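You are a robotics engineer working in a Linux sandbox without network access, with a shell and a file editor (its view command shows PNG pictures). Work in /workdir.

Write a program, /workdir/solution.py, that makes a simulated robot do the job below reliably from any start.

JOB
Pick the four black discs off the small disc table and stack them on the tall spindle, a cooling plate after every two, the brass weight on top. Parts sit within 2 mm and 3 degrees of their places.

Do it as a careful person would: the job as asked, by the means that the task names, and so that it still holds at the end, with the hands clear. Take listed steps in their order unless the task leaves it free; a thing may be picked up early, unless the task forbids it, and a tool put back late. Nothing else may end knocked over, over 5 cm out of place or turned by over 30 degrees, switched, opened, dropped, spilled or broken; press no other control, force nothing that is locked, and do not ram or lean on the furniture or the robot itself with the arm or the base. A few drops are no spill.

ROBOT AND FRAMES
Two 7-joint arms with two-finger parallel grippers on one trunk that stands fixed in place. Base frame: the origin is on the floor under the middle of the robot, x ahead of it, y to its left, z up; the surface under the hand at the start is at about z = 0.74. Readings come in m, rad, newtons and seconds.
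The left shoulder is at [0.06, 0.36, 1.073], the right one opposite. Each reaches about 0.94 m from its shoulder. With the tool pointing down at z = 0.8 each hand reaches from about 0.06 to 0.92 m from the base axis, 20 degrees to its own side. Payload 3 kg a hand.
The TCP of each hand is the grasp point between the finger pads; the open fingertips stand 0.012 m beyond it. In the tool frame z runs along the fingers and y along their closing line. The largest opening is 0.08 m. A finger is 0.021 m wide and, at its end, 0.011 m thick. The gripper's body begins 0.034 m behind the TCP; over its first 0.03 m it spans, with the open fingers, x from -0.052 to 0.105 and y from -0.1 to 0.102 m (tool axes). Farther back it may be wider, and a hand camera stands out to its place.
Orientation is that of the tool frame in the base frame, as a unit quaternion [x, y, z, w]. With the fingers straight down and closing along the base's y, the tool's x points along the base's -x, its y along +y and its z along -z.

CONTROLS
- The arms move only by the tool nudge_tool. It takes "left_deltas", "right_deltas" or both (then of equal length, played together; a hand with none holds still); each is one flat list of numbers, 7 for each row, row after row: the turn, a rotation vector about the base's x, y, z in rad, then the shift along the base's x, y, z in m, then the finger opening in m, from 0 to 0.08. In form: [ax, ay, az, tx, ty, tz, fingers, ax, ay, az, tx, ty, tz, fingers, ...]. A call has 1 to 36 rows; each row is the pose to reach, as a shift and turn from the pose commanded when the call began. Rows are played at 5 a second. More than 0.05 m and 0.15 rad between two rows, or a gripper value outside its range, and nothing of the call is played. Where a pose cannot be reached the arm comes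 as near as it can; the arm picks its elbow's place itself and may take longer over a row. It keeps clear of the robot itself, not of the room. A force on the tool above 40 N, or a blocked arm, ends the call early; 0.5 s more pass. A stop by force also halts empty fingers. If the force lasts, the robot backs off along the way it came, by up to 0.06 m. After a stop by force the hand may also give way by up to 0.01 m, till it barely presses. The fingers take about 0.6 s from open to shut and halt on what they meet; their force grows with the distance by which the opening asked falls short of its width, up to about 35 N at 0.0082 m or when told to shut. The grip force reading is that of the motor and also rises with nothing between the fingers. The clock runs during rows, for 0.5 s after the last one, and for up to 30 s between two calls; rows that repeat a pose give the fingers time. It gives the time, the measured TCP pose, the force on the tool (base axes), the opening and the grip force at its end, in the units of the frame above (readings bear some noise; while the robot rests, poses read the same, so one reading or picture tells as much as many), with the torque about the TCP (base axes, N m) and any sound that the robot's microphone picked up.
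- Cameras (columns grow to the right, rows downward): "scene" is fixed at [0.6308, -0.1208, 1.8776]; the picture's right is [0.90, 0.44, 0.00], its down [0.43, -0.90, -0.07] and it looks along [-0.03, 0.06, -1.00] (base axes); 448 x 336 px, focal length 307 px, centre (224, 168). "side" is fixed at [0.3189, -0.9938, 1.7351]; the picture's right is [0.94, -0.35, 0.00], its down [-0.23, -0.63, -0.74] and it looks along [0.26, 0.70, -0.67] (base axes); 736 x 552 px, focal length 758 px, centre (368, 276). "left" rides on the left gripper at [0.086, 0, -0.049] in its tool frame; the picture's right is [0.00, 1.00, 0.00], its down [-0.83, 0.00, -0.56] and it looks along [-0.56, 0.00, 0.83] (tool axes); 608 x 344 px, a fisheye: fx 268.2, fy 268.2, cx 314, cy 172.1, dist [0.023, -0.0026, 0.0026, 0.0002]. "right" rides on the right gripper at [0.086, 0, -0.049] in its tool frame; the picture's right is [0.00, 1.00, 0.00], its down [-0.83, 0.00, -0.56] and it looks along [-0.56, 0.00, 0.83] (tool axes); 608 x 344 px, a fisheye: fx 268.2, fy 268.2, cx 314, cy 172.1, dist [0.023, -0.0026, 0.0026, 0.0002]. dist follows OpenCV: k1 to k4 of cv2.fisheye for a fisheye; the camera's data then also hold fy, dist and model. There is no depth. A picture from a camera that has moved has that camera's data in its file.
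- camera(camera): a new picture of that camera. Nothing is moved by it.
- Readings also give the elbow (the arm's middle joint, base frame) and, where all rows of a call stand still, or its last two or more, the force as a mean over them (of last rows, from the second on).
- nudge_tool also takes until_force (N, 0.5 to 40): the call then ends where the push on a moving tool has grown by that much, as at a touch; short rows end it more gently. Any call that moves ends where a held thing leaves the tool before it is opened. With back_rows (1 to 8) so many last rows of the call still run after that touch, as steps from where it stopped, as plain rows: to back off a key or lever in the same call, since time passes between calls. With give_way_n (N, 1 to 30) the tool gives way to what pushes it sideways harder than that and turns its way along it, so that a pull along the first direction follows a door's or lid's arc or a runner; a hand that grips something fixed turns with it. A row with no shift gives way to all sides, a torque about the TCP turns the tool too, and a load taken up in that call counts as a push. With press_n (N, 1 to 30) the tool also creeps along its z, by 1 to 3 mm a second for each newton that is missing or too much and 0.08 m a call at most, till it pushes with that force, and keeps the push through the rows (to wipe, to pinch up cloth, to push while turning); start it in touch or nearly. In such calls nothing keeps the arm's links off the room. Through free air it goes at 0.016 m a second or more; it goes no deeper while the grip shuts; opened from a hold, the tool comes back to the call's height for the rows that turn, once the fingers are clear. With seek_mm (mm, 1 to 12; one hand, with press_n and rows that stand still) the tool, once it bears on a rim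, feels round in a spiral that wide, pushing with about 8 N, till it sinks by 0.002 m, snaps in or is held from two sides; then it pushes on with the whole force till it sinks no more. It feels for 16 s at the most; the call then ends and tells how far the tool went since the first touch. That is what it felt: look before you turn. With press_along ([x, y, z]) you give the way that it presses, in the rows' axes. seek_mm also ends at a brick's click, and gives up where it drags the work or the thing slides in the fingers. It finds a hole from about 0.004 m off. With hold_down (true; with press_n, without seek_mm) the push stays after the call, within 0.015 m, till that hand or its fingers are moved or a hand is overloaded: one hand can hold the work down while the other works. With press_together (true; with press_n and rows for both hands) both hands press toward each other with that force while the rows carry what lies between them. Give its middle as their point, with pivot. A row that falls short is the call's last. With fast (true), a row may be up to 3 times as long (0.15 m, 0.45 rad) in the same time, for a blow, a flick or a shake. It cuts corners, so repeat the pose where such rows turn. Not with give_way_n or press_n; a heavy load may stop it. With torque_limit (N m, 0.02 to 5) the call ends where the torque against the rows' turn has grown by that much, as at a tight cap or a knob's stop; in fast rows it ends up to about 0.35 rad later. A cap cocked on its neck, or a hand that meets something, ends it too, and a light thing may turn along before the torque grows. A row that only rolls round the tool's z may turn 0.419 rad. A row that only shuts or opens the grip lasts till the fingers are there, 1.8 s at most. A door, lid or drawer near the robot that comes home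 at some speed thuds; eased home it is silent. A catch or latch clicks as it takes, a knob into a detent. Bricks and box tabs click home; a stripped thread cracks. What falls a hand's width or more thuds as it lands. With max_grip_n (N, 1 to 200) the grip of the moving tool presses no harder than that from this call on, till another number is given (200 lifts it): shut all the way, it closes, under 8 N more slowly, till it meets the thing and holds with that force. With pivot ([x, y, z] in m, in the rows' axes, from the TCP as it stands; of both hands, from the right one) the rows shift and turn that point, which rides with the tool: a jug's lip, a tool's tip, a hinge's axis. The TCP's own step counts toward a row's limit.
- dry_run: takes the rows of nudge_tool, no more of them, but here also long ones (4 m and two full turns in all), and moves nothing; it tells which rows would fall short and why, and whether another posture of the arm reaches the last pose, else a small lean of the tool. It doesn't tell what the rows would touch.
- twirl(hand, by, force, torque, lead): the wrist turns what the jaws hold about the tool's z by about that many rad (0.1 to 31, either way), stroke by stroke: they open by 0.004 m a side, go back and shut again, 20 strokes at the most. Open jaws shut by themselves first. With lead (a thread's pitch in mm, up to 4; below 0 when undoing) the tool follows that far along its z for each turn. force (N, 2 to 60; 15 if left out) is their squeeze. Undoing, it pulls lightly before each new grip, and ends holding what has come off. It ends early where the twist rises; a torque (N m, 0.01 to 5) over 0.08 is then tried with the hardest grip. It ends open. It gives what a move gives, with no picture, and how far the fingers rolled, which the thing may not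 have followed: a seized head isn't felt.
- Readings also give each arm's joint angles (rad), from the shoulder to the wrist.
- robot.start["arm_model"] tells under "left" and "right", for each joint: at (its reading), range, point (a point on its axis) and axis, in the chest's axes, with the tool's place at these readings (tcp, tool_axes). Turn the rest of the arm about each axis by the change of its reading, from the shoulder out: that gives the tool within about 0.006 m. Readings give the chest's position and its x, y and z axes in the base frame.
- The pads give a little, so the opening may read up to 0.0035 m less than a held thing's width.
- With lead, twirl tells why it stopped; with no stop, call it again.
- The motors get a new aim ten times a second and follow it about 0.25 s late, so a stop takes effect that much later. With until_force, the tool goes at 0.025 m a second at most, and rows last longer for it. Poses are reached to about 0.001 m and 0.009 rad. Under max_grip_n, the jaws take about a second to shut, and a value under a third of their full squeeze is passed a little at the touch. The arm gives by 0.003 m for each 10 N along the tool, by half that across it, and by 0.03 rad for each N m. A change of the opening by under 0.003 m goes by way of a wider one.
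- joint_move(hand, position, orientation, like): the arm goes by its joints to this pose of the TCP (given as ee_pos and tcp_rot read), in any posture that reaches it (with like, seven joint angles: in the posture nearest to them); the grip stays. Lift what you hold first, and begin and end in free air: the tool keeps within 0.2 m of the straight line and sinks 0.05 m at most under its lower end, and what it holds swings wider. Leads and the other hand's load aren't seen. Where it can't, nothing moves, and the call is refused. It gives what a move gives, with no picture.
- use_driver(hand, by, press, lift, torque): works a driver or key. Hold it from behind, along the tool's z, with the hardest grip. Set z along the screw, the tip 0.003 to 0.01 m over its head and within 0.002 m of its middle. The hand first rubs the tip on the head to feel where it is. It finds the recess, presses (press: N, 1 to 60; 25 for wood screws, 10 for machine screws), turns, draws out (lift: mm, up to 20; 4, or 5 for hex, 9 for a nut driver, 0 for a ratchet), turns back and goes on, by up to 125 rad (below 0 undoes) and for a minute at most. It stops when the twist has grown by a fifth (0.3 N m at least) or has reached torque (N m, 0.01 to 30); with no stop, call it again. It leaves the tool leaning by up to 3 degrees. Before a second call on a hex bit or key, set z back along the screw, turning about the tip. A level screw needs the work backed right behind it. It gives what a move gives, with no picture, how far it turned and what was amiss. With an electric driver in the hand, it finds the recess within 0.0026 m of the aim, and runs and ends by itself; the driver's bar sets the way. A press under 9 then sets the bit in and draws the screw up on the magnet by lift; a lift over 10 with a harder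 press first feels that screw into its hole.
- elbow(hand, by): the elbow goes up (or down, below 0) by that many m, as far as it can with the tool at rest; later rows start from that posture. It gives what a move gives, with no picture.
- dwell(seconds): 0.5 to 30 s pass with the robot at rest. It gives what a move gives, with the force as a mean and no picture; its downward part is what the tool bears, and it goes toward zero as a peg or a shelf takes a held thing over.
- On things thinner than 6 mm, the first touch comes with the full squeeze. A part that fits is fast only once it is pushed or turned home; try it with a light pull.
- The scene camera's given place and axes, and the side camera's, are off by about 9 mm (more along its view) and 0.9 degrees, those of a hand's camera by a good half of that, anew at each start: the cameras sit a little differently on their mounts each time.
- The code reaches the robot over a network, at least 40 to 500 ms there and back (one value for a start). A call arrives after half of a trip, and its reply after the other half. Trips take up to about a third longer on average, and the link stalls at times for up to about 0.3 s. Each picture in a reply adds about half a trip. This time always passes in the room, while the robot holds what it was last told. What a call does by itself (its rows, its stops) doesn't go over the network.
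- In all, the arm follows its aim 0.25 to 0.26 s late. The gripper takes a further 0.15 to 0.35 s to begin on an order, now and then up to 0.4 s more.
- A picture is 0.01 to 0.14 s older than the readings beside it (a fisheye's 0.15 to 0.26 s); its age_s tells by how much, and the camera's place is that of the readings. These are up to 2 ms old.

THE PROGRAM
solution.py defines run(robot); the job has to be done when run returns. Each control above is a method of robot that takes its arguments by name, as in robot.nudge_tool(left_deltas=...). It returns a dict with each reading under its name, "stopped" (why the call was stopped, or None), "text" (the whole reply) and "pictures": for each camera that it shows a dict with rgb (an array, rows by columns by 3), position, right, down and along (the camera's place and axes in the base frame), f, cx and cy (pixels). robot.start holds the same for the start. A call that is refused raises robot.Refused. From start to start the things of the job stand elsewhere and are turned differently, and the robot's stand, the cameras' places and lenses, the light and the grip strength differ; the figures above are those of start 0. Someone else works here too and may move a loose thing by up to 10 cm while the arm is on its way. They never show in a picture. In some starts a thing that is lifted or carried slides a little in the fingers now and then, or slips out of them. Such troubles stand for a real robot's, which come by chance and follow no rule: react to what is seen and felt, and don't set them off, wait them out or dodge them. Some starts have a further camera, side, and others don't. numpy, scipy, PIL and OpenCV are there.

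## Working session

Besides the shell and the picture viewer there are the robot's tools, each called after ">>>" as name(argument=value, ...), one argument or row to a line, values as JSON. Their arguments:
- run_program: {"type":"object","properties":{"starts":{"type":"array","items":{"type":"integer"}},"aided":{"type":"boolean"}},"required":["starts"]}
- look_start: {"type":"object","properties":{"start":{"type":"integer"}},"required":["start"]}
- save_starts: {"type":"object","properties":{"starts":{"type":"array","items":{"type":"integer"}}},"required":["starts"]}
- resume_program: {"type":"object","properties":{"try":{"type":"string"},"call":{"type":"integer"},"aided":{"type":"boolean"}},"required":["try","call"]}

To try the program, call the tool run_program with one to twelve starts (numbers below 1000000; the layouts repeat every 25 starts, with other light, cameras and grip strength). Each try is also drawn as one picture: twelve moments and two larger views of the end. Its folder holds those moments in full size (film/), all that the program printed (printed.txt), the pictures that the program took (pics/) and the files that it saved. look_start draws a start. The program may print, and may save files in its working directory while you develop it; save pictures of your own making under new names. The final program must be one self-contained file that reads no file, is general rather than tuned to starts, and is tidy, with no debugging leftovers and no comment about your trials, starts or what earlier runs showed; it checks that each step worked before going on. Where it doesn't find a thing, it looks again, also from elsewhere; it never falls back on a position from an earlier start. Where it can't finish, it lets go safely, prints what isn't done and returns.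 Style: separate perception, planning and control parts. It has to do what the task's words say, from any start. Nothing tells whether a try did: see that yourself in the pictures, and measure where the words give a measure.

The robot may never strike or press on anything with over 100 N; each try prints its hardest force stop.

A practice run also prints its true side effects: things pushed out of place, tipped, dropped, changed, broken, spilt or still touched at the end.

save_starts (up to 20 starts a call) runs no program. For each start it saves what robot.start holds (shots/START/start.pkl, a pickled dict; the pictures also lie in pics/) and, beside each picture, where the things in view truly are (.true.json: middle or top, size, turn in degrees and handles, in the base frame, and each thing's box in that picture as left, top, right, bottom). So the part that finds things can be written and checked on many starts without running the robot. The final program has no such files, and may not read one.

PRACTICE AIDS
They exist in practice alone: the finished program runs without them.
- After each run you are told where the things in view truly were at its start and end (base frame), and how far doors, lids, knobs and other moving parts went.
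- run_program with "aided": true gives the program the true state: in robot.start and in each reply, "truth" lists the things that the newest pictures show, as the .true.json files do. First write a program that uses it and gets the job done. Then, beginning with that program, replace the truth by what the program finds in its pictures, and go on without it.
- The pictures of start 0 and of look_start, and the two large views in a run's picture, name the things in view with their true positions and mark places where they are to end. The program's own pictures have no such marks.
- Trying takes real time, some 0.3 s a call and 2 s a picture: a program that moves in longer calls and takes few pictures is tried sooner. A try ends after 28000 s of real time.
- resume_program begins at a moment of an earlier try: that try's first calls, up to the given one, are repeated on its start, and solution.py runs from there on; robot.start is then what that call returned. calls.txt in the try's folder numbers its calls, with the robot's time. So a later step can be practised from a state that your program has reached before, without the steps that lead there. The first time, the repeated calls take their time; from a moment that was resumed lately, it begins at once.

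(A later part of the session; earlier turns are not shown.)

```bash
cd /workdir && ls && wc -l src/*.py && cat dev/build.sh && cat src/0_head.py src/1_perception.py
```

```text
dev
log.txt
pics
runs
shots
solution.py
src
start0
tmp
  104 src/0_head.py
  367 src/1_perception.py
  489 src/2_planning.py
   91 src/3_rig.py
  297 src/4_job.py
 1348 total
#!/bin/bash
cd /workdir; cat src/0_head.py $(ls src/[1-9]*.py) "$@" > solution.py
"""Stack four discs, two cooling plates and the brass weight on the tall spindle.

The flat parts are wider than the gripper opens, so each is pinched at its rim,
threaded onto the spindle nearly level, and then guided down the shaft with its
rim held loosely between the fingers. The weight is taken by its collar from above.
"""
import copy
import itertools
import math
from collections import namedtuple
from dataclasses import dataclass, field, replace

import cv2
import numpy as np
from scipy.ndimage import gaussian_filter, map_coordinates
from scipy.optimize import least_squares
from scipy.spatial.transform import Rotation

# Sizes in metres; heights are above the bench top.
Kind = namedtuple("Kind", "name radius thickness")
DISC = Kind("black disc", 0.0875, 0.0017)
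PLATE = Kind("cooling plate", 0.089, 0.003)
ORDER = (DISC, DISC, PLATE, DISC, DISC, PLATE)
HOLE_RADIUS = 0.0185
SHOULDER_RADIUS, SHOULDER_HEIGHT, PEG_RADIUS, PEG_HEIGHT = 0.034, 0.072, 0.014, 0.080
TABLE_RADIUS, TABLE_UNDERSIDE, TABLE_HEIGHT, HUB_RADIUS, HUB_HEIGHT = 0.19, 0.012, 0.026, 0.023, 0.031
BASE_RADIUS, BASE_HEIGHT, PLATFORM_RADIUS, PLATFORM_HEIGHT = 0.072, 0.008, 0.052, 0.034
SHAFT_RADIUS, SHAFT_HEIGHT, TIP_RADIUS, TIP_HEIGHT = 0.0177, 0.088, 0.006, 0.109
FLANGE_RADIUS, FLANGE_HEIGHT, COLLAR_RADIUS, COLLAR_HEIGHT, BORE_RADIUS = 0.04, 0.006, 0.027, 0.034, 0.019
FINGERTIP, FINGER_WIDTH, PALM, MAX_OPENING = 0.012, 0.021, 0.034, 0.08
HOLE_SPAN = math.sqrt(HOLE_RADIUS ** 2 - FINGER_WIDTH ** 2 / 4)
WEIGHT_GRIP_HEIGHT = 0.028
BENCH = 0.74
HANDS = ("left", "right")
SIDE, OTHER = {"left": 1, "right": -1}, {"left": "right", "right": "left"}
CAMERA_IN_TOOL, CAMERA_LEAN = np.array([0.086, 0.0, -0.049]), 34
UP, LEVEL = np.array([0.0, 0.0, 1.0]), np.eye(3)
RING = np.array([(math.cos(angle), math.sin(angle), 0) for angle in np.radians(np.arange(0, 360, 5))])


class Failure(Exception):
    """The job cannot go on."""


@dataclass(eq=False)
class Part:
    """A disc or a plate; foot is the middle of its underside."""
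    kind: Kind
    foot: np.ndarray
    normal: np.ndarray = field(default_factory=UP.copy)
    peg: np.ndarray = None

    @property
    def axes(self):
        return frame(unit(np.cross((0, 1, 0), self.normal)), self.normal)

    @property
    def rim(self):
        return self.foot + self.kind.radius * RING @ self.axes.T

    @property
    def on_peg(self):
        return np.linalg.norm(self.foot - point(self.peg, BENCH + SHOULDER_HEIGHT)) < 0.008 and self.normal[2] > 0.998


@dataclass
class World:
    """What is known of the bench and the things on it."""
    spindle: np.ndarray
    table: np.ndarray
    pegs: list
    waiting: list
    weight: np.ndarray = None
    stacked: list = field(default_factory=list)

    @property
    def stack_top(self):
        return BENCH + PLATFORM_HEIGHT + sum(kind.thickness for kind in self.stacked)


def point(xy, z):
    return np.array([xy[0], xy[1], z])


def unit(vector):
    return vector / np.linalg.norm(vector, axis=-1, keepdims=True)


def direction(degrees):
    return np.array([math.cos(math.radians(degrees)), math.sin(math.radians(degrees)), 0.0])


def frame(ahead, upward):
    return np.column_stack([ahead, np.cross(upward, ahead), upward])


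def rotation_between(before, after):
    return Rotation.from_matrix(after @ before.T).as_rotvec()


def rotation_by(vector):
    return cv2.Rodrigues(np.asarray(vector, float))[0]


# ----------------------------------------------------------------------------
# Perception
# ----------------------------------------------------------------------------

# Standard deviations of a shift (m) and a turn (rad), axis by axis.
READING_SLACK = np.repeat([0.001, 0.004], 3)
MOUNT_SLACK = np.repeat([0.004, 0.01], 3)
FIXED = np.zeros(6)
SLIDING = np.array([0.02, 0.02, 0, 0, 0, 0])
PINCHED = np.array([0.02, 0.02, 0.001, 0.015, 0.015, 0])
GRIPPED = np.array([0.02, 0.002, 0.02, 0.01, 0.03, 0])
RESTING = np.array([0.02, 0.02, 0.002, 0.01, 0.01, 0])
LOOSE = np.array([0.02, 0.02, 0.02, 0.2, 0.2, 0])
THREADED = np.array([0.002, 0.002, 0.002, 0.01, 0.01, 0])
EDGE_CONTRAST, RIM_BLUR = 5.0, 0.0008
# How far from an outline edges are sought, in pixels, round by round.
COARSE, FINE = (12, 10, 8, 6, 4, 3, 2, 2), (5, 4, 3, 2, 2)
SEARCH_AREA = (0.2, -0.8), (1.1, 0.8)

# The circular edges of each thing, as (radius, bottom, top) above its foot.
SPINDLE_RIMS = ((0.071, 0, 0.006), (0.0517, 0.029, 0.034))
WEIGHT_RIMS = ((0.0397, 0, 0.003), (0.0268, 0.032, 0.032), (0.0188, 0.033, 0.033))


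@dataclass(eq=False)
class Body:
    """A round thing to be matched with pictures, and how far off its pose may be."""
    rims: tuple
    foot: np.ndarray
    slack: np.ndarray
    axes: np.ndarray = field(default_factory=LEVEL.copy)

    def outline(self, eye):
        """Points of the rims as they stand out from there, and the outward direction at each."""
        outward, axis = RING @ self.axes.T, self.axes[:, 2]
        points = []
        for radius, bottom, top in self.rims:
            ring = self.foot + radius * outward
            near = ((eye - ring) * outward).sum(axis=1) > 0
            points.append(ring + np.outer(np.where(near, bottom, top), axis))
        return np.vstack(points), np.tile(outward, (len(self.rims), 1))

    def correct(self, change):
        self.foot, self.axes = self.foot + self.axes @ change[:3], self.axes @ rotation_by(change[3:])


def flat_body(kind, foot, slack, axes=LEVEL):
    return Body(((kind.radius - RIM_BLUR, 0, kind.thickness),), foot, slack, axes)


class View:
    """A hand camera's picture, with the lens and the pose that it was taken with."""

    def __init__(self, camera, picture, mount):
        self.camera = camera
        self.image = cv2.GaussianBlur(picture["rgb"].astype(np.float32), (0, 0), 0.7)
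        self.focal = np.array([picture["f"], picture["fy"]])
        self.centre = np.array([picture["cx"], picture["cy"]])
        self.distortion = np.r_[picture["dist"][::-1], 1]
        self.position = np.array(picture["position"])
        self.axes = np.column_stack([picture["right"], picture["down"], picture["along"]])
        self.correct(mount)

    def correct(self, change):
        self.position, self.axes = self.position + self.axes @ change[:3], self.axes @ rotation_by(change[3:])

    def project(self, points):
        local = (points - self.position) @ self.axes
        off_axis = np.maximum(np.linalg.norm(local[..., :2], axis=-1, keepdims=True), 1e-9)
        angle = np.arctan2(off_axis, local[..., 2:])
        bent = angle * np.polyval(self.distortion, np.minimum(angle, 1.5) ** 2)
        return self.centre + self.focal * local[..., :2] / off_axis * bent

    def shows(self, pixels):
        """Which pixels lie inside both the picture and the lens's circle."""
        inside = ((pixels > 3) & (pixels < np.array(self.image.shape[1::-1]) - 4)).all(axis=-1)
        return inside & (np.linalg.norm((pixels - self.centre) / self.focal, axis=-1) < 1.08)

    def colours(self, pixels):
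        """The colours at an array of pixels, rows by columns by 2."""
        return cv2.remap(self.image, pixels.astype(np.float32), None, cv2.INTER_CUBIC,
                         borderMode=cv2.BORDER_REPLICATE)

    def match(self, body, reach):
        """Look for an edge within so many pixels of each point of a body's outline.

        Gives the points, how their pixels move across the edge as they shift,
        the distance to the edge, and how much to trust it.
        """
        points, outward = body.outline(self.position)
        pixels = self.project(points)
        slopes = (self.project(points[:, None] + 1e-4 * np.eye(3)) - pixels[:, None]) / 1e-4
        along = np.einsum("ni,nij->nj", np.cross(body.axes[:, 2], outward), slopes)
        across = along[:, ::-1] * (1, -1) / np.linalg.norm(along, axis=1, keepdims=True)
        steps = np.arange(-reach - 0.75, reach + 0.8, 0.25)
        colours = self.colours(pixels[:, None] + steps[:, None] * across[:, None])
        contrast = np.linalg.norm(colours[:, 4:] - colours[:, :-4], axis=2)
        peak = (contrast[:, 1:-1] >= contrast[:, 2:]) & (contrast[:, 1:-1] > contrast[:, :-2])
        contrast, steps = contrast[:, 1:-1] * peak, steps[3:-3]
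        best = (np.sqrt(contrast) * np.exp(-(steps / reach) ** 2)).argmax(axis=1)
        strength = contrast[np.arange(len(best)), best] ** 2
        trust = strength / (strength + EDGE_CONTRAST ** 2) * self.shows(pixels)
        return points, np.einsum("nij,nj->ni", slopes, across), steps[best], trust

    def support(self, body):
        """The share of a body's outline that an edge in the picture follows."""
        _, slope, miss, trust = self.match(body, 3)
        tolerance = np.maximum(1, 0.0008 * np.linalg.norm(slope, axis=1))
        return np.mean((np.abs(miss) <= tolerance) & (trust > 0.6))


def adjust(views, bodies, reaches, mount_slack=FIXED):
    """Move the bodies and the views until the outlines lie on the pictures' edges.

    Gives the correction that all views of a camera share.
    """
    slack = np.concatenate([body.slack for body in bodies] + [READING_SLACK] * len(views)
                           + [mount_slack] * len(HANDS))
    blocks = np.arange(len(slack)).reshape(-1, 6)
    of_body, of_view = dict(zip(bodies, blocks)), dict(zip(views, blocks[len(bodies):]))
    of_camera = dict(zip(HANDS, blocks[-len(HANDS):]))
    total = np.zeros(len(slack))
    for reach in reaches:
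        normal, pull = np.eye(len(slack)), -total
        for view, body in itertools.product(views, bodies):
            points, slope, miss, trust = view.match(body, reach)
            by_body = np.hstack([slope @ body.axes, np.cross(points - body.foot, slope) @ body.axes])
            by_view = -np.hstack([slope @ view.axes, np.cross(points - view.position, slope) @ view.axes])
            columns = np.r_[of_body[body], of_view[view], of_camera[view.camera]]
            jacobian = np.hstack([by_body, by_view, by_view]) * slack[columns]
            weight = trust / (1 + (3 * miss / reach) ** 2) ** 2 / (0.4 * reach) ** 2
            normal[np.ix_(columns, columns)] += jacobian.T @ (weight[:, None] * jacobian)
            pull[columns] += jacobian.T @ (weight * miss)
        step = np.linalg.solve(normal, pull)
        total += step
        for body in bodies:
            body.correct((step * slack)[of_body[body]])
        for view in views:
            view.correct((step * slack)[of_view[view]] + (step * slack)[of_camera[view.camera]])
    return {camera: (total * slack)[columns] for camera, columns in of_camera.items()}


class Map:
    """Scores for the places of the bench, gathered from several views."""
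    CELL = 0.0025

    def __init__(self, views, low, high):
        self.views = views
        ticks = [np.arange(a, b, self.CELL) for a, b in zip(low, high)]
        self.places = np.stack(np.meshgrid(*ticks, indexing="ij"), axis=-1)

    def _from_above(self, view, height):
        pixels = view.project(np.dstack([self.places, np.full(self.places.shape[:2], BENCH + height)]))
        return view.colours(pixels), view.shows(pixels).astype(np.float32)

    def _offsets(self, radius):
        cells = math.ceil(radius / self.CELL) + 4
        x, y = np.mgrid[-cells:cells + 1, -cells:cells + 1] * self.CELL
        return np.hypot(x, y), np.arctan2(y, x)

    def rings(self, radius, height):
        """How well the edges round each place run along a level circle."""
        distance, angle = self._offsets(radius)
        band = np.exp(-0.5 * ((distance - radius) / 0.003) ** 2)
        band /= band.sum()
        cosines, sines, seen = np.zeros((3, *self.places.shape[:2]), np.float32)
        for view in self.views:
            image, shown = self._from_above(view, height)
            by_x, by_y = np.gradient(image, axis=(0, 1))
            scale = shown / ((by_x ** 2 + by_y ** 2).sum(axis=2) + EDGE_CONTRAST ** 2)
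            cosines += (by_x ** 2 - by_y ** 2).sum(axis=2) * scale
            sines += 2 * (by_x * by_y).sum(axis=2) * scale
            seen += shown
        score = cv2.filter2D(cosines, -1, band * np.cos(2 * angle)) + cv2.filter2D(sines, -1, band * np.sin(2 * angle))
        return score / np.maximum(cv2.filter2D(seen, -1, band), 0.6 * len(self.views))

    def brass(self, height):
        """How much yellower the weight's outline is than its surroundings, if it stood at each place."""
        distance, _ = self._offsets(0.06)
        inside, around = distance < COLLAR_RADIUS + 0.005, (distance > 0.05) & (distance < 0.06)
        yellow = np.zeros(self.places.shape[:2], np.float32)
        for view in self.views:
            image, shown = self._from_above(view, height + COLLAR_HEIGHT / 2)
            yellow += shown * yellowness(image)
        return cv2.filter2D(yellow, -1, inside / inside.sum() - around / around.sum()) / len(self.views)

    def away_from(self, xy, distance):
        return np.linalg.norm(self.places - xy, axis=2) > distance

    def peaks(self, score, count, apart):
        """The best places with their scores, no two nearer to each other than given."""
        found = []
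        for _ in range(count):
            best = np.unravel_index(score.argmax(), score.shape)
            found.append((self.places[best], score[best]))
            score = np.where(self.away_from(self.places[best], apart), score, -1)
        return found


class Space:
    """The edges that several views show, gathered in the cells of the space over the bench."""
    CELL = 0.005

    def __init__(self, views, low, high):
        x, y, z = (np.arange(a, b, self.CELL) for a, b in zip(point(low, BENCH), point(high, BENCH + 0.18)))
        self.places = np.stack(np.meshgrid(x, y, z, indexing="ij"), axis=-1).transpose(2, 0, 1, 3)
        tensors, clutter, seen = 0, 0, 0
        for view in views:
            pixels, rays = view.project(self.places), np.float32(unit(self.places - view.position))
            shown = np.float32(view.shows(pixels))
            colours = gaussian_filter(np.array([view.colours(layer) for layer in pixels]), (0.6, 0.6, 0.6, 0))
            across = np.stack(np.gradient(colours, axis=(1, 2, 0)), axis=-1)
            along = np.cross(across, rays[..., None, :])
            energy = (across ** 2).sum(axis=(3, 4))
            scale = shown / (energy + EDGE_CONTRAST ** 2)
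            tensors += (along.swapaxes(3, 4) @ along - across.swapaxes(3, 4) @ across) * scale[..., None, None]
            clutter, seen = clutter + energy * scale, seen + shown
        seen = np.maximum(seen, 0.6 * len(views))
        self.tensors, self.clutter = tensors.reshape(*seen.shape, 9) / seen[..., None], clutter / seen

    def discs(self, radius, axes, layer):
        """How well a tilted disc with a plain face would explain the edges round each place of a layer."""
        score = 0
        for outward in RING[::3] @ axes.T:
            along = np.float32(np.cross(axes[:, 2], outward))
            x, y, z = np.rint(radius * outward / self.CELL).astype(int)
            score += np.roll(self.tensors[max(layer + z, 0)] @ np.outer(along, along).ravel(), (-x, -y), axis=(0, 1))
            x, y, z = np.rint(0.7 * radius * outward / self.CELL).astype(int)
            score -= 0.4 * np.roll(self.clutter[layer + z], (-x, -y), axis=(0, 1))
        return score


def yellowness(colours):
    red, green, blue = np.moveaxis(colours, -1, 0)
    return np.clip(((np.minimum(red, 1.5 * green) - blue) / (red + 25) - 0.45) / 0.25, 0, 1)


def brightness(views, body):
    """The typical brightness of a flat part's face."""
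    face = body.foot + np.array([radius * RING for radius in (0.05, 0.06, 0.07)]) @ body.axes.T
    values = []
    for view in views:
        pixels = view.project(face)
        values.append(view.colours(pixels).mean(axis=2)[view.shows(pixels)])
    return np.median(np.concatenate(values))




def clearest(views, body):
    """The support for a body in the two views that show it best."""
    return np.mean(sorted(view.support(body) for view in views)[-2:])


def best_fit(views, guesses, least_support):
    """Fit the likeliest guesses one by one; gives the one that the pictures bear out best, or None."""
    best = None
    for body in sorted(guesses, key=lambda guess: clearest(views, guess))[-4:]:
        trial = [copy.copy(view) for view in views]
        adjust(trial, [body], FINE)
        support = clearest(trial, body)
        if support >= least_support:
            best, least_support = body, support
    return best


def spread(body, step, *spans):
    """Copies of a body on a grid, over a span (from, to) along each of its axes."""
    ticks = [np.arange(low, high + step / 2, step) for low, high in spans]
    return [replace(body, foot=body.foot + body.axes @ offset) for offset in itertools.product(*ticks)]


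def find_layout(views):
    """The bench before the job, and how each camera is mounted; None unless every thing is seen."""
    bench = Map(views, *SEARCH_AREA)
    places = bench.peaks(bench.rings(DISC.radius, SHOULDER_HEIGHT + DISC.thickness), len(ORDER), 1.8 * DISC.radius)
    feet = sorted((point(xy, BENCH + SHOULDER_HEIGHT) for xy, _ in places),
                  key=lambda foot: brightness(views, flat_body(DISC, foot, FIXED)))
    kinds = [DISC] * ORDER.count(DISC) + [PLATE] * ORDER.count(PLATE)
    flats = [flat_body(kind, foot, SLIDING) for kind, foot in zip(kinds, feet)]
    (xy, _), = bench.peaks(sum(bench.rings(radius, top) for radius, _, top in SPINDLE_RIMS), 1, 0)
    spindle = Body(SPINDLE_RIMS, point(xy, BENCH), SLIDING)
    mounts = adjust(views, [*flats, spindle], COARSE, MOUNT_SLACK)
    shades = {kind: [brightness(views, body) for body, other in zip(flats, kinds) if other is kind] for kind in kinds}
    if (min(clearest(views, body) for body in [*flats, spindle]) < 0.7
            or min(shades[PLATE]) < 1.4 * max(shades[DISC])):
        return None
    parts = [Part(kind, body.foot, peg=body.foot[:2]) for kind, body in zip(kinds, flats)]
    table = np.mean([part.foot[:2] for part in parts if part.kind is DISC], axis=0)
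    return World(spindle.foot[:2], table, [part.foot[:2] for part in parts], parts), mounts


def find_weight(views, world):
    """The middle of the weight's foot, on the bench or on top of something; None if it is not seen."""
    bench = Map(views, *SEARCH_AREA)
    for height in (0, world.stack_top - BENCH, TABLE_HEIGHT):
        score = bench.brass(height) + bench.rings(COLLAR_RADIUS, height + COLLAR_HEIGHT) / 2
        guesses = [guess for xy, _ in bench.peaks(score, 2, FLANGE_RADIUS)
                   for guess in spread(Body(WEIGHT_RIMS, point(xy, BENCH + height), RESTING), 0.004,
                                       (-0.012, 0.012), (-0.012, 0.012), (0, 0))]
        weight = best_fit(views, guesses, 0.7)
        if weight:
            return point(weight.foot, BENCH + height)
    return None


def refind_weight(view, foot):
    """The weight's foot in a close view, if it still stands about there; else None."""
    guesses = spread(Body(WEIGHT_RIMS, foot, RESTING), 0.002, (-0.006, 0.006), (-0.006, 0.006), (0, 0))
    weight = best_fit([view], guesses, 0.5)
    return point(weight.foot, foot[2]) if weight else None


def find_held_weight(view, pose):
    """The foot of the weight between the fingers of the hand that took the picture; None if it is not there."""
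    nominal = Body(WEIGHT_RIMS, pose.position + WEIGHT_GRIP_HEIGHT * pose.axes[:, 2], GRIPPED,
                   frame(pose.axes[:, 0], -pose.axes[:, 2]))
    weight = best_fit([view], spread(nominal, 0.002, (-0.014, 0.014), (-0.002, 0.002), (-0.016, 0.004)), 0.5)
    return weight.foot if weight else None


def find_held_part(view, kind, pose):
    """The middle of a flat part whose rim is pinched by a hand in view; None if it is not there."""
    nominal = flat_body(kind, pose.position + kind.radius * pose.axes[:, 2], PINCHED,
                        frame(pose.axes[:, 2], pose.axes[:, 1] * np.sign(pose.axes[2, 1])))
    part = best_fit([view], spread(nominal, 0.003, (-0.036, 0.012), (-0.036, 0.036), (-0.001, -0.001)), 0.55)
    return part.foot + kind.thickness / 2 * part.axes[:, 2] if part else None


def find_waiting_part(views, part):
    """A part as it lies on its peg; None if it is not there."""
    nominal = flat_body(part.kind, point(part.peg, BENCH + SHOULDER_HEIGHT), SLIDING)
    found = best_fit(views, spread(nominal, 0.003, (-0.009, 0.009), (-0.009, 0.009), (0, 0)), 0.7)
    return replace(part, foot=found.foot, normal=UP) if found else None


def resting_attitudes(kind):
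    """Yield the axes of a flat part that lies or leans on something, and the height of its middle."""
    for floor, steepest in ((0, 56), (TABLE_HEIGHT, 42), (PLATFORM_HEIGHT + 0.008, 28), (SHOULDER_HEIGHT, 14)):
        for tilt in range(0, steepest + 1, 7):
            for azimuth in np.linspace(0, 360, max(tilt, 1), endpoint=False):
                axes = rotation_by(math.radians(tilt) * direction(azimuth))
                yield axes, floor + kind.radius * math.sin(math.radians(tilt))


def find_fallen_part(views, world, part, near):
    """A part as it lies or leans near a place; None if it is not seen."""
    space = Space(views, near - 0.28, near + 0.28)
    others = [other.foot for other in world.waiting if other is not part] + [point(world.spindle, world.stack_top)]
    free = np.min([np.linalg.norm((space.places - foot)[..., :2], axis=-1) for foot in others], axis=0) > 0.06
    peaks = []
    for axes, height in resting_attitudes(part.kind):
        layer = round(height / space.CELL)
        score = np.where(free[layer], space.discs(part.kind.radius, axes, layer), -np.inf)
        foot = space.places[layer].reshape(-1, 3)[score.argmax()]
        peaks.append((score.max(), flat_body(part.kind, foot, LOOSE, axes)))
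    guesses = [body for _, body in sorted(peaks, key=lambda peak: -peak[0])[:12]]
    global DEBUG; DEBUG = sorted(peaks, key=lambda peak: -peak[0])
    for body in guesses:
        adjust([copy.copy(view) for view in views], [body], COARSE[2:5])
    found = best_fit(views, guesses, 0.65)
    return replace(part, foot=found.foot, normal=found.axes[:, 2]) if found else None


def find_seated_part(views, world, kind):
    """A part that lies flat on those stacked before it; None if it does not."""
    return best_fit(views, [flat_body(kind, point(world.spindle, world.stack_top), THREADED)], 0.7)
```

```bash
cd /workdir && cat src/2_planning.py src/3_rig.py
```

```text
# ----------------------------------------------------------------------------
# Planning
# ----------------------------------------------------------------------------

Pose = namedtuple("Pose", "position axes opening")
CARRY_HEIGHT, SWING_HEIGHT = BENCH + 0.21, BENCH + 0.29
THREAD_PITCH = 12
# How steeply the fingers meet a rim, and how far behind the TCP it then lies.
Bite = namedtuple("Bite", "pitch depth")
BITES = (Bite(38, 0.02), Bite(45, 0.018), Bite(52, 0.015), Bite(52, 0.008))
MIN_CLEARANCE = 0.004
MIN_JOINT_MARGIN = 0.12
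SURVEY_MIDDLES = np.array([(0.68, 0), (0.6, 0.08), (0.72, -0.08)])


def interpolate(a, b, count):
    """The poses that lead from a to b in equal steps, b included."""
    turn = rotation_between(a.axes, b.axes)
    return [Pose(a.position + f * (b.position - a.position), rotation_by(f * turn) @ a.axes,
                 a.opening + f * (b.opening - a.opening)) for f in np.arange(1, count + 1) / count]


def subdivide(poses, step, turn):
    """The path through the poses, without the first, in steps no longer than those given."""
    path = []
    for a, b in zip(poses, poses[1:]):
        count = max(np.linalg.norm(b.position - a.position) / step,
                    np.linalg.norm(rotation_between(a.axes, b.axes)) / turn, 1)
        path += interpolate(a, b, math.ceil(count - 1e-6))
    return path


def is_near(a, b, distance, angle):
    return (np.linalg.norm(a.position - b.position) < distance
            and np.linalg.norm(rotation_between(a.axes, b.axes)) < angle)


def still_ahead(start, poses, reached):
    """Those of the poses that a hand on its way through them has not yet passed."""
    corners = [pose.position for pose in (start, *poses)]
    detours = [math.dist(a, reached.position) + math.dist(reached.position, b) - math.dist(a, b)
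               for a, b in zip(corners, corners[1:])]
    return poses[int(np.argmin(detours)):]


def shifted(pose, by):
    return pose._replace(position=pose.position + by)


def at_height(pose, z):
    return pose._replace(position=point(pose.position, z))


def upright_axes(heading, pitch=90):
    """Tool axes with the fingers closing horizontally, pitched down from the heading."""
    z = direction(heading) * math.cos(math.radians(pitch)) - UP * math.sin(math.radians(pitch))
    y = direction(heading + 90)
    return np.column_stack([np.cross(y, z), y, z])


def viewpoint(target, heading, elevation, distance):
    """The pose from which a hand's camera looks along a heading and down at a target."""
    axes = upright_axes(heading, elevation + CAMERA_LEAN)
    sight = upright_axes(heading, elevation)[:, 2]
    return Pose(target - distance * sight - axes @ CAMERA_IN_TOOL, axes, MAX_OPENING)


def post(hand, xy, swerve=0):
    """Where a hand watches a place on the bench from its own side, out of the other's way."""
    return viewpoint(point(xy, BENCH + 0.05), (swerve - 80) * SIDE[hand], 45, 0.55)


def survey_poses(hand, middle):
    """Views of the bench from well-spread directions, which also reveal how the camera is mounted."""
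    side = SIDE[hand]
    return [viewpoint(point(middle + (ahead, side * across), BENCH + 0.05), side * heading, elevation, distance)
            for ahead, across, heading, elevation, distance in (
                (0, 0.2, 0, 70, 0.44), (0, 0.26, 40, 60, 0.38), (0, 0.12, -45, 60, 0.38), (0, 0.05, -95, 60, 0.44))]


def inspection_poses(hand, xy):
    """Views of one place of the bench from four sides."""
    return [viewpoint(point(xy, BENCH + 0.03), SIDE[hand] * heading, elevation, 0.38)
            for heading, elevation in ((40, 55), (0, 72), (-40, 55), (-85, 55))]


class Kinematics:
    """One arm's joints, from the robot's own description of them."""

    def __init__(self, start, hand):
        model = start["arm_model"][hand]
        origin, chest = np.array(start["chest position"]), np.array(start["chest axes"]).T
        self.reference = np.array(model["at"])
        self.low, self.high = np.array(model["range"]).T
        self.points = origin + np.array(model["point"]) @ chest.T
        self.axes = np.array(model["axis"]) @ chest.T
        self.axes /= np.linalg.norm(self.axes, axis=1)[:, None]
        self.tcp = origin + chest @ model["tcp"]
        self.tool = Rotation.from_matrix(chest @ np.array(model["tool_axes"]).T).as_matrix()

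    def forward(self, joints):
        """TCP, tool axes, and a point and the direction of each joint's axis."""
        turn, shift = np.eye(3), np.zeros(3)
        points, axes = np.empty((7, 3)), np.empty((7, 3))
        for i, angle in enumerate(joints - self.reference):
            points[i], axes[i] = turn @ self.points[i] + shift, turn @ self.axes[i]
            turn = turn @ rotation_by(angle * self.axes[i])
            shift = points[i] - turn @ self.points[i]
        return turn @ self.tcp + shift, turn @ self.tool, points, axes

    def margin(self, joints):
        return min((joints - self.low).min(), (self.high - joints).min())

    def solve(self, pose, joints, settle=25):
        """Joint angles for a pose, found from those given and away from the limits; or None."""
        joints = np.array(joints, float)
        for step in range(settle + 15):
            position, axes, points, joint_axes = self.forward(joints)
            turn = cv2.Rodrigues(pose.axes @ axes.T)[0].ravel()
            error = np.r_[pose.position - position, 0.3 * turn]
            if step >= settle and np.abs(error).max() < 2e-4:
                return joints
            jacobian = np.vstack([np.cross(joint_axes, position - points).T, 0.3 * joint_axes.T])
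            change = jacobian.T @ np.linalg.solve(jacobian @ jacobian.T + 1e-4 * np.eye(6), error)
            if step < settle:
                push = (joints - self.low + 0.1) ** -3.0 - (self.high - joints + 0.1) ** -3.0
                push[2] -= 4 * joints[2]
                free = np.linalg.svd(jacobian)[2][-1]
                change += free * np.clip(0.03 * free @ push, -0.1, 0.1)
            joints = np.clip(joints + change / max(1, np.abs(change).max() / 0.4), self.low, self.high)
        return None

    def postures(self, pose):
        """Elbow-up solutions with the wrist bent either way, the freest first."""
        found = []
        offset = pose.position - self.points[0]
        swing = math.atan2(offset[1], offset[0]) * np.sign(self.axes[0, 2])
        middle = (self.low[6] + self.high[6]) / 2
        for bend, roll in itertools.product((-1.5, 1.5), (-1.5, 1.5)):
            joints = self.solve(pose, [swing, 0.5, 0, 2.0, bend, 1.0, middle + roll])
            if joints is None or self.forward(joints)[2][3, 2] < self.points[0, 2] + 0.05:
                continue
            if all(np.abs(joints - other).max() > 0.7 for other in found):
                found.append(joints)
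        return sorted(found, key=self.margin, reverse=True)

    def upright_posture(self, pose):
        """The plain solution for a hand that points down; or None."""
        offset = pose.position - self.points[0]
        swing = math.atan2(offset[1], offset[0]) * np.sign(self.axes[0, 2])
        return self.solve(pose, [swing, 0.2, 0, 2.0, 0, 1.0, (self.low[6] + self.high[6]) / 2])

    def follow(self, poses, joints):
        """Joint angles along a path that begins near those given; None if it breaks off."""
        track = []
        for pose in poses:
            joints = self.solve(pose, joints, settle=3)
            if joints is None or self.margin(joints) < MIN_JOINT_MARGIN:
                return None
            track.append(joints)
        return track

    def wrist_spheres(self, joints):
        """Centres and radii of spheres that enclose the wrist and the forearm."""
        _, axes, points, joint_axes = self.forward(joints)
        elbow, wrist = points[3], points[4]
        back = wrist + np.outer([-0.05, 0.05], joint_axes[5])
        last = points[6] + axes[:, 2] * ((wrist - points[6]) @ axes[:, 2])
        centres = np.vstack([back, last + np.outer([-0.03, 0.02, 0.07], axes[:, 2]),
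                             wrist + np.outer([0.25, 0.5], elbow - wrist)])
        return centres, np.array([0.062, 0.062, 0.055, 0.055, 0.055, 0.1, 0.08])


def box_points(low, high, spacing):
    """Points on the surface of a box."""
    ticks = [np.linspace(a, b, math.ceil((b - a) / spacing) + 1) for a, b in zip(low, high)]
    grid = np.array(list(itertools.product(*ticks)))
    return grid[(np.isclose(grid, low) | np.isclose(grid, high)).any(axis=1)]


HAND_POINTS = np.vstack([
    box_points((-0.032, -0.102, -0.1), (0.032, 0.102, -0.034), 0.022),
    box_points((-0.035, -0.106, -0.165), (0.035, 0.106, -0.1), 0.04),
    box_points((0.066, -0.022, -0.08), (0.108, 0.022, -0.028), 0.026),
    box_points((0.03, -0.01, -0.11), (0.075, 0.01, -0.06), 0.026)])
FINGER_POINTS = np.array([(x, y, z) for x in (-0.0105, 0.0105) for y, z in (
    (0, FINGERTIP), (0.011, FINGERTIP), (0.013, -0.006), (0.02, -0.02), (0.026, -0.034))])


def obstacles(world, without=None):
    """The things on the bench as upright cylinders: rows of x, y, radius, bottom, top."""
    rows = [(*world.table, 2, -0.5, 0),
            (*world.table, TABLE_RADIUS, TABLE_UNDERSIDE, TABLE_HEIGHT),
            (*world.table, HUB_RADIUS, 0, HUB_HEIGHT),
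            (*world.spindle, BASE_RADIUS, 0, BASE_HEIGHT),
            (*world.spindle, PLATFORM_RADIUS, 0, PLATFORM_HEIGHT),
            (*world.spindle, SHAFT_RADIUS, 0, TIP_HEIGHT)]
    rows += [(*(world.spindle + (0, side * 0.08)), 0.014, 0, BASE_HEIGHT) for side in (-1, 1)]
    for peg in world.pegs:
        rows += [(*peg, SHOULDER_RADIUS, SHOULDER_HEIGHT - 0.012, SHOULDER_HEIGHT),
                 (*peg, HOLE_RADIUS, 0, PEG_HEIGHT)]
    for part in world.waiting:
        if part is not without:
            heights = part.rim[:, 2] - BENCH
            rows.append((*part.foot[:2], part.kind.radius, heights.min(), heights.max() + part.kind.thickness))
    if world.stacked and without != "stack":
        rows.append((*world.spindle, PLATE.radius, PLATFORM_HEIGHT, world.stack_top - BENCH))
    if world.weight is not None and without != "weight":
        x, y, z = world.weight - BENCH * UP
        rows += [(x, y, FLANGE_RADIUS, z, z + FLANGE_HEIGHT), (x, y, COLLAR_RADIUS, z, z + COLLAR_HEIGHT)]
    return np.array(rows) + (0, 0, 0, BENCH, BENCH)


def distances(points, cylinders, slack=0.005):
    """Distance from each point to the nearest cylinder, whose radius is widened by the slack."""
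    x, y, radius, bottom, top = cylinders.T
    across = np.hypot(points[:, :1] - x, points[:, 1:2] - y) - radius - slack
    above = np.maximum(points[:, 2:] - top, bottom - points[:, 2:])
    outside = np.hypot(np.maximum(across, 0), np.maximum(above, 0))
    return (outside + np.minimum(np.maximum(across, above), 0)).min(axis=1)


def way_from_under(part, cylinders):
    """The level shift that takes a part out from under whatever overhangs it."""
    offsets = part.rim[:, None, :2] - cylinders[:, :2]
    depths = (cylinders[:, 2] + 0.01 - np.linalg.norm(offsets, axis=2)) * (part.rim[:, 2:] + 0.005 < cylinders[:, 3])
    deepest = np.unravel_index(depths.argmax(), depths.shape)
    return point(depths[deepest] * unit(offsets[deepest]), 0)


def hand_clearance(poses, cylinders, slack=0.005):
    """Least distance between the cylinders and the hand on its way through the poses."""
    points = []
    for pose in [poses[0]] + subdivide(poses, 0.02, 0.2):
        finger = FINGER_POINTS + (0, pose.opening / 2, 0)
        points.append(np.vstack([HAND_POINTS, finger, finger * (1, -1, 1)]) @ pose.axes.T + pose.position)
    points = np.vstack(points)
    points = points[points[:, 2] < cylinders[:, 4].max() + 0.03]
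    return min(distances(points, cylinders, slack).min(initial=1.0), 0.03)


def arm_clearance(kinematics, track, cylinders):
    centres, radii = map(np.concatenate, zip(*map(kinematics.wrist_spheres, track)))
    return (distances(centres, cylinders) - radii).min()


@dataclass
class RimGrip:
    """A hand that points at a flat part's middle, with one finger above its rim and one below."""
    part: Part
    side: int
    heading: float = 0
    bite: Bite = BITES[0]
    aside: np.ndarray = 0

    def pose(self, pitch, opening, inside, height, finger, along):
        """The pose that puts a point of a finger's pad so far inside the rim and so high over the underside.

        finger is 1 for the upper one and -1 for the lower; along is measured from the TCP.
        """
        normal, tilt = self.part.normal, math.radians(pitch)
        forward = unit(np.cross(direction(self.heading + 90), normal))
        tool_z = forward * math.cos(tilt) - normal * math.sin(tilt)
        upward = forward * math.sin(tilt) + normal * math.cos(tilt)
        axes = np.column_stack([np.cross(self.side * upward, tool_z), self.side * upward, tool_z])
        target = self.part.foot + height * normal - (self.part.kind.radius - inside) * forward
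        return Pose(target - finger * opening / 2 * upward - along * tool_z, axes, opening)

    def reaching(self):
        """Poses above the rim, beside it and around it."""
        pitch, depth = self.bite
        overlap, tilt = depth + FINGERTIP, math.radians(pitch)
        opening = overlap * math.tan(tilt) + 0.015 / math.cos(tilt)
        beside, around = (self.pose(pitch, opening, inside, -0.004, -1, -depth)
                          for inside in (-0.013 - overlap * math.cos(tilt), 0))
        return [at_height(beside, CARRY_HEIGHT), beside, around]

    def lifting(self):
        """Poses that ease the pinched part off its support, and raise it while bringing it level."""
        pitch, depth = self.bite
        free = shifted(self.pose(0.45 * pitch, 0, depth + 0.006, 0.055, 1, 0), self.aside)
        level = replace(self, part=Part(self.part.kind, self.part.foot)).pose(0, 0, 0, 0, 1, 0)
        return [free, Pose(point(free.position, CARRY_HEIGHT), level.axes, 0)]

    def threading(self, centre_in_tool=None):
        """Poses that hold the part high above the spindle, over its tip and on its shaft."""
        if centre_in_tool is None:
            centre_in_tool = np.array([0, 0, self.part.kind.radius - 0.02])
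        poses = []
        for pitch, z in ((0, CARRY_HEIGHT), (THREAD_PITCH / 2, BENCH + TIP_HEIGHT + 0.015), (THREAD_PITCH, 0)):
            axes = self.pose(pitch, 0, 0, 0, 1, 0).axes
            poses.append(Pose(point(self.part.foot, z) - axes @ centre_in_tool, axes, 0))
        return poses[:2] + [at_height(poses[2], BENCH + 0.098)]

    def lowering(self):
        """Poses that guide the loose rim down onto the stack, slip off it and smooth it down."""
        steps = ((30, 0.02, 0.022, BENCH + 0.085 - self.part.foot[2]), (50, 0.024, 0.025, 0.026),
                 (52, 0.024, 0.013, 0.02), (54, 0.024, 0.013, self.part.kind.thickness + 0.006))
        return [self.pose(*step, 1, FINGERTIP) for step in steps]

    def leaving(self):
        clear = self.pose(50, 0.024, -0.015, 0.035, 1, FINGERTIP)
        return [clear, at_height(clear, SWING_HEIGHT)]

    def picking(self):
        reaching = self.reaching()
        pinching = reaching[-1]._replace(opening=reaching[-1].opening - 0.024)
        return [at_height(reaching[0], SWING_HEIGHT), *reaching, pinching, *self.lifting()]

    def placing(self):
        return self.threading() + self.lowering() + self.leaving()


Route = namedtuple("Route", "hand posture path")
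Transfer = namedtuple("Transfer", "hand posture path part source target")


def facing(kinematics, xy):
    offset = xy[:2] - kinematics.points[0, :2]
    return math.degrees(math.atan2(offset[1], offset[0]))


def grip_options(kinematics, grip, bend, path_of, cylinders, count=3):
    """The best headings to one side of the arm's own direction, as (score, grip, posture)."""
    clear = []
    for turn in range(14, 100, 6):
        turned = replace(grip, heading=facing(kinematics, grip.part.foot) + bend * turn)
        if abs(turned.heading) < 100:
            clearance = hand_clearance(path_of(turned), cylinders)
            if clearance >= MIN_CLEARANCE:
                clear.append((min(clearance, 0.015) / 0.015 - abs(turn - 55) / 150, turned))
    options = []
    for score, turned in sorted(clear, key=lambda option: -option[0]):
        path = path_of(turned)
        for posture in kinematics.postures(path[0]):
            margin = kinematics_margin(kinematics, path, posture, cylinders)
            if margin:
                options.append((score + min(margin, 0.5) / 0.5, turned, posture))
                break
        if len(options) == count:
            break
    return options


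def kinematics_margin(kinematics, path, posture, cylinders):
    """How far the joints stay from their limits along a path; 0 if the arm cannot follow it freely."""
    track = kinematics.follow(subdivide(path, 0.08, 0.3), posture)
    if not track or arm_clearance(kinematics, track, cylinders) < 0:
        return 0
    return min(map(kinematics.margin, track))


def plan_transfers(world, kind, arms):
    """Yield ways to bring a part of this kind to the spindle: the nearer arm's first, and the deeper bites."""
    parts = [part for part in world.waiting if part.kind is kind]
    parts = [part for part in parts if not part.on_peg] or parts
    seat = Part(kind, point(world.spindle, world.stack_top))
    for hand in nearest_first(arms, np.mean([part.foot[:2] for part in parts], axis=0)):
        kinematics = arms[hand]
        targets = {(side, bend): grip_options(kinematics, RimGrip(seat, side), bend, RimGrip.placing,
                                              obstacles(world, "stack"))
                   for side, bend in itertools.product((1, -1), (1, -1))}
        for bite in BITES:
            candidates = []
            for part, (side, bend) in itertools.product(parts, filter(targets.get, targets)):
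                cylinders = obstacles(world, part)
                grip = RimGrip(part, side, bite=bite, aside=way_from_under(part, cylinders))
                sources = grip_options(kinematics, grip, bend, RimGrip.picking, cylinders)
                for (a, source, posture), (b, target, _) in itertools.product(sources, targets[side, bend]):
                    transfer = Transfer(hand, posture, source.picking() + target.placing(), part, source, target)
                    candidates.append((min(a, b) + 0.3 * (a + b) - part.foot[0], transfer))
            for _, transfer in sorted(candidates, key=lambda candidate: -candidate[0]):
                if kinematics_margin(kinematics, transfer.path, transfer.posture, obstacles(world, transfer.part)):
                    yield transfer


def spanning(part, heading, lean, side):
    """The pose with one fingertip in a part's hole and one outside its rim, both as low as its underside."""
    axes = part.axes @ upright_axes(heading, 90 - lean)
    between = part.foot + side * axes[:, 1] * (part.kind.radius + HOLE_SPAN) / 2
    return Pose(between - axes @ (np.sign(lean) * FINGER_WIDTH / 2, 0, FINGERTIP), axes, MAX_OPENING)


def plan_returns(world, part, arms):
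    """Yield ways to put a fallen part, whose rim cannot be pinched, back over its peg."""
    cylinders = obstacles(world, part)
    cylinders[0, 4] -= 0.006
    home, aside = Part(part.kind, point(part.peg, BENCH + PEG_HEIGHT)), way_from_under(part, cylinders)
    grips = []
    for heading, lean, side in itertools.product(range(-180, 180, 10), (0, 12, -12, -24), (1, -1)):
        around, placed = (spanning(where, heading, lean, side) for where in (part, home))
        above = shifted(around, 0.025 * part.normal)
        clearance = hand_clearance([at_height(above, CARRY_HEIGHT), above, around], cylinders)
        if clearance >= MIN_CLEARANCE:
            free = shifted(around, 0.02 * part.normal + aside)
            path = [at_height(above, SWING_HEIGHT), above, around, free, at_height(free, BENCH + 0.17),
                    at_height(placed, BENCH + 0.17), placed]
            grips.append((hand_clearance(path[1:3], cylinders[1:]) - abs(lean) * 5e-4, path))
    for hand in nearest_first(arms, part.foot[:2]):
        for _, path in sorted(grips, key=lambda grip: -grip[0]):
            for posture in [arms[hand].upright_posture(path[0]), *arms[hand].postures(path[0])]:
                if posture is not None and kinematics_margin(arms[hand], path, posture, cylinders):
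                    yield Route(hand, posture, path)
                    break


def is_on_shaft(world, middle):
    """Whether a ring with its middle there has the spindle's tip through it."""
    return np.linalg.norm(middle[:2] - world.spindle) < 0.012 and middle[2] < BENCH + TIP_HEIGHT - 0.01


def untried_first(plans, tried):
    """The plans in their order, except that those whose grip has been tried before come last."""
    repeats = []
    for plan in plans:
        if any(is_near(plan.path[2], earlier.path[2], 0.015, 0.15) for earlier in tried):
            repeats.append(plan)
        else:
            yield plan
    yield from repeats


def nearest_first(arms, xy):
    return sorted(arms, key=lambda hand: np.linalg.norm(xy - arms[hand].points[0, :2]))


WEIGHT_CARRY_HEIGHT = BENCH + TIP_HEIGHT + 0.02 + WEIGHT_GRIP_HEIGHT
WEIGHT_POINTS = np.array([point(radius * direction(angle), z - WEIGHT_GRIP_HEIGHT)
                          for angle in range(0, 360, 12)
                          for radius, z in ((FLANGE_RADIUS, FLANGE_HEIGHT), (COLLAR_RADIUS, COLLAR_HEIGHT / 2),
                                            (COLLAR_RADIUS, COLLAR_HEIGHT))])
WeightPick = namedtuple("WeightPick", "hand posture path reaching lifting")


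def ways_out(world):
    """Lifts and sideways shifts after which the weight can rise past whatever overhangs its flange.

    They come as (clearance, lift, shift), the best first.
    """
    cylinders, start = obstacles(world, "weight"), world.weight + WEIGHT_GRIP_HEIGHT * UP

    def clearance(a, b):
        points = np.vstack([WEIGHT_POINTS + start + place for place in np.linspace(a, b, 16)])
        return distances(points, cylinders, slack=0).min()

    shifts = [length * direction(angle) for length in (0.02, 0.035, 0.05) for angle in range(0, 360, 20)]
    ways = []
    for lift, shift in itertools.product((0.003 * UP, 0.018 * UP), [np.zeros(3)] + shifts):
        sliding = min(clearance(lift + shift / 4, lift + shift), clearance(0.003 * UP, lift))
        rising = clearance(lift + shift, shift + 0.1 * UP)
        ways.append((min(sliding + 0.006, rising, 0.008) - 0.02 * np.linalg.norm(shift), lift, shift))
    return sorted(ways, key=lambda way: -way[0])[:8]


def weight_threading(world, axes, grip_offset=WEIGHT_GRIP_HEIGHT * UP):
    """Poses with the weight over the spindle's tip, and as low on the shaft as the stack and the palm allow.

    grip_offset leads from the middle of the weight's foot to the TCP.
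    """
    low = Pose(point(world.spindle, world.stack_top) + grip_offset, axes, 0)
    return [at_height(low, WEIGHT_CARRY_HEIGHT), at_height(low, max(low.position[2], BENCH + TIP_HEIGHT - PALM + 0.002))]


def plan_weight_picks(world, arms):
    """Yield ways to take the weight by its collar from above, the nearer arm's best first."""
    cylinders, ways = obstacles(world, "weight"), ways_out(world)
    grips = []
    for heading in range(-180, 180, 10):
        around = Pose(world.weight + WEIGHT_GRIP_HEIGHT * UP, upright_axes(heading), 0.072)
        reaching = [at_height(around, SWING_HEIGHT), at_height(around, BENCH + 0.14), around]
        room = hand_clearance(reaching[1:], cylinders, slack=0)
        if room < 0.002:
            continue
        options = []
        for clearance, lift, shift in ways:
            raised = shifted(around, lift)._replace(opening=2 * COLLAR_RADIUS)
            lifting = [raised, shifted(raised, shift), at_height(shifted(raised, shift), WEIGHT_CARRY_HEIGHT)]
            score = min(room, hand_clearance(lifting, cylinders, slack=0), clearance + 0.012)
            options.append((score + clearance, heading, reaching, [pose._replace(opening=0) for pose in lifting]))
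        grips.append(max(options, key=lambda option: option[0]))
    for hand in nearest_first(arms, world.weight[:2]):
        kinematics = arms[hand]
        for _, _, reaching, lifting in sorted(grips, key=lambda grip: abs(grip[1]) * 5e-5 - grip[0])[:12]:
            posture = kinematics.upright_posture(reaching[0])
            path = reaching + lifting + weight_threading(world, reaching[0].axes)
            if posture is not None and kinematics_margin(kinematics, path, posture, cylinders):
                yield WeightPick(hand, posture, path, reaching, lifting)


# ----------------------------------------------------------------------------
# Control
# ----------------------------------------------------------------------------

class Rig:
    """The robot's controls, with the pose that each hand was last told to take."""

    def __init__(self, robot):
        self.robot, self.reading = robot, robot.start
        self.arms = {hand: Kinematics(robot.start, hand) for hand in HANDS}
        self.aim = {hand: self.pose(hand) for hand in HANDS}

    def pose(self, hand):
        return Pose(np.array(self.reading[f"{hand}_ee_pos"]),
                    Rotation.from_quat(self.reading[f"{hand}_tcp_rot"]).as_matrix(),
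                    min(self.reading[f"{hand}_opening"], MAX_OPENING))

    def _deltas(self, hand, poses):
        start = self.aim[hand]
        return {f"{hand}_deltas": [
            float(value) for pose in poses
            for value in (*rotation_between(start.axes, pose.axes), *(pose.position - start.position),
                          np.clip(pose.opening, 0, MAX_OPENING))]}

    def move(self, hand, poses, step=0.04, turn=0.12, **limits):
        """Go through the poses in straight lines; False if the hand is stopped or falls short."""
        path = subdivide([self.aim[hand], *poses], step, turn)
        for first in range(0, len(path), 24):
            rows = path[first:first + 24]
            self.reading = self.robot.nudge_tool(**self._deltas(hand, rows), **limits)
            if self.reading["stopped"] or "out of reach" in self.reading["text"]:
                self._resume_from(hand, rows)
                return False
            self.aim[hand] = rows[-1]
        return True

    def _resume_from(self, hand, rows):
        """After a touch the robot holds the nearest pose of its path, after other stops the one reached."""
        reached = self.pose(hand)
        nearest = min(subdivide([self.aim[hand], *rows], 0.0003, 0.005), key=lambda pose: (
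            np.linalg.norm(pose.position - reached.position)
            + 0.05 * np.linalg.norm(rotation_between(pose.axes, reached.axes))))
        on_path = "row's line" in (self.reading["stopped"] or "")
        self.aim[hand] = nearest if on_path else reached._replace(opening=nearest.opening)

    def adopt_pose(self, hand):
        """Take the measured pose as the aim of a hand that rests freely, or has given way."""
        self.aim[hand] = self.pose(hand)._replace(opening=self.aim[hand].opening)

    def set_fingers(self, hand, opening):
        return self.move(hand, [self.aim[hand]._replace(opening=opening)])

    def touch_down(self, hand, pose):
        """Bring the fingers along their own axis to a pose, and creep on until they touch or are a little past it."""
        short, past = (shifted(pose, length * pose.axes[:, 2])._replace(opening=self.aim[hand].opening)
                       for length in (-0.008, 0.004))
        if self.move(hand, [short], until_force=4):
            self.move(hand, [past], step=0.001, until_force=3)

    def can_follow(self, hand, poses):
        """Whether the robot expects to reach all these poses from where it stands."""
        return not self.robot.dry_run(**self._deltas(hand, poses)).get(f"{hand} hand would fall short")

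    def swing(self, hand, pose, posture):
        """Go by the joints to a pose in free air; False if the robot finds no way."""
        try:
            self.reading = self.robot.joint_move(
                hand=hand, position=pose.position.tolist(), like=posture.tolist(),
                orientation=Rotation.from_matrix(pose.axes).as_quat().tolist())
        except self.robot.Refused:
            return False
        arrived = not self.reading["stopped"] and is_near(self.pose(hand), pose, 0.012, 0.1)
        self.aim[hand] = (pose if arrived else self.pose(hand))._replace(opening=self.aim[hand].opening)
        return arrived

    def travel(self, hand, pose):
        """Raise an empty hand clear of everything, then take it to a pose in which it points down."""
        if self.aim[hand].position[2] < SWING_HEIGHT - 0.01:
            self.move(hand, [at_height(self.aim[hand], SWING_HEIGHT)], until_force=15)
        if self.aim[hand].opening < 0.02:
            self.set_fingers(hand, 0.024)
        if is_near(self.aim[hand], pose, 0.005, 0.03):
            return True
        posture = self.arms[hand].upright_posture(pose)
        return (posture is not None and self.swing(hand, pose, posture)) or self.move(hand, [pose])

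    def picture(self, camera):
        self.reading = {**self.reading, **self.robot.camera(camera=camera)}
        return self.reading["pictures"][camera]
```

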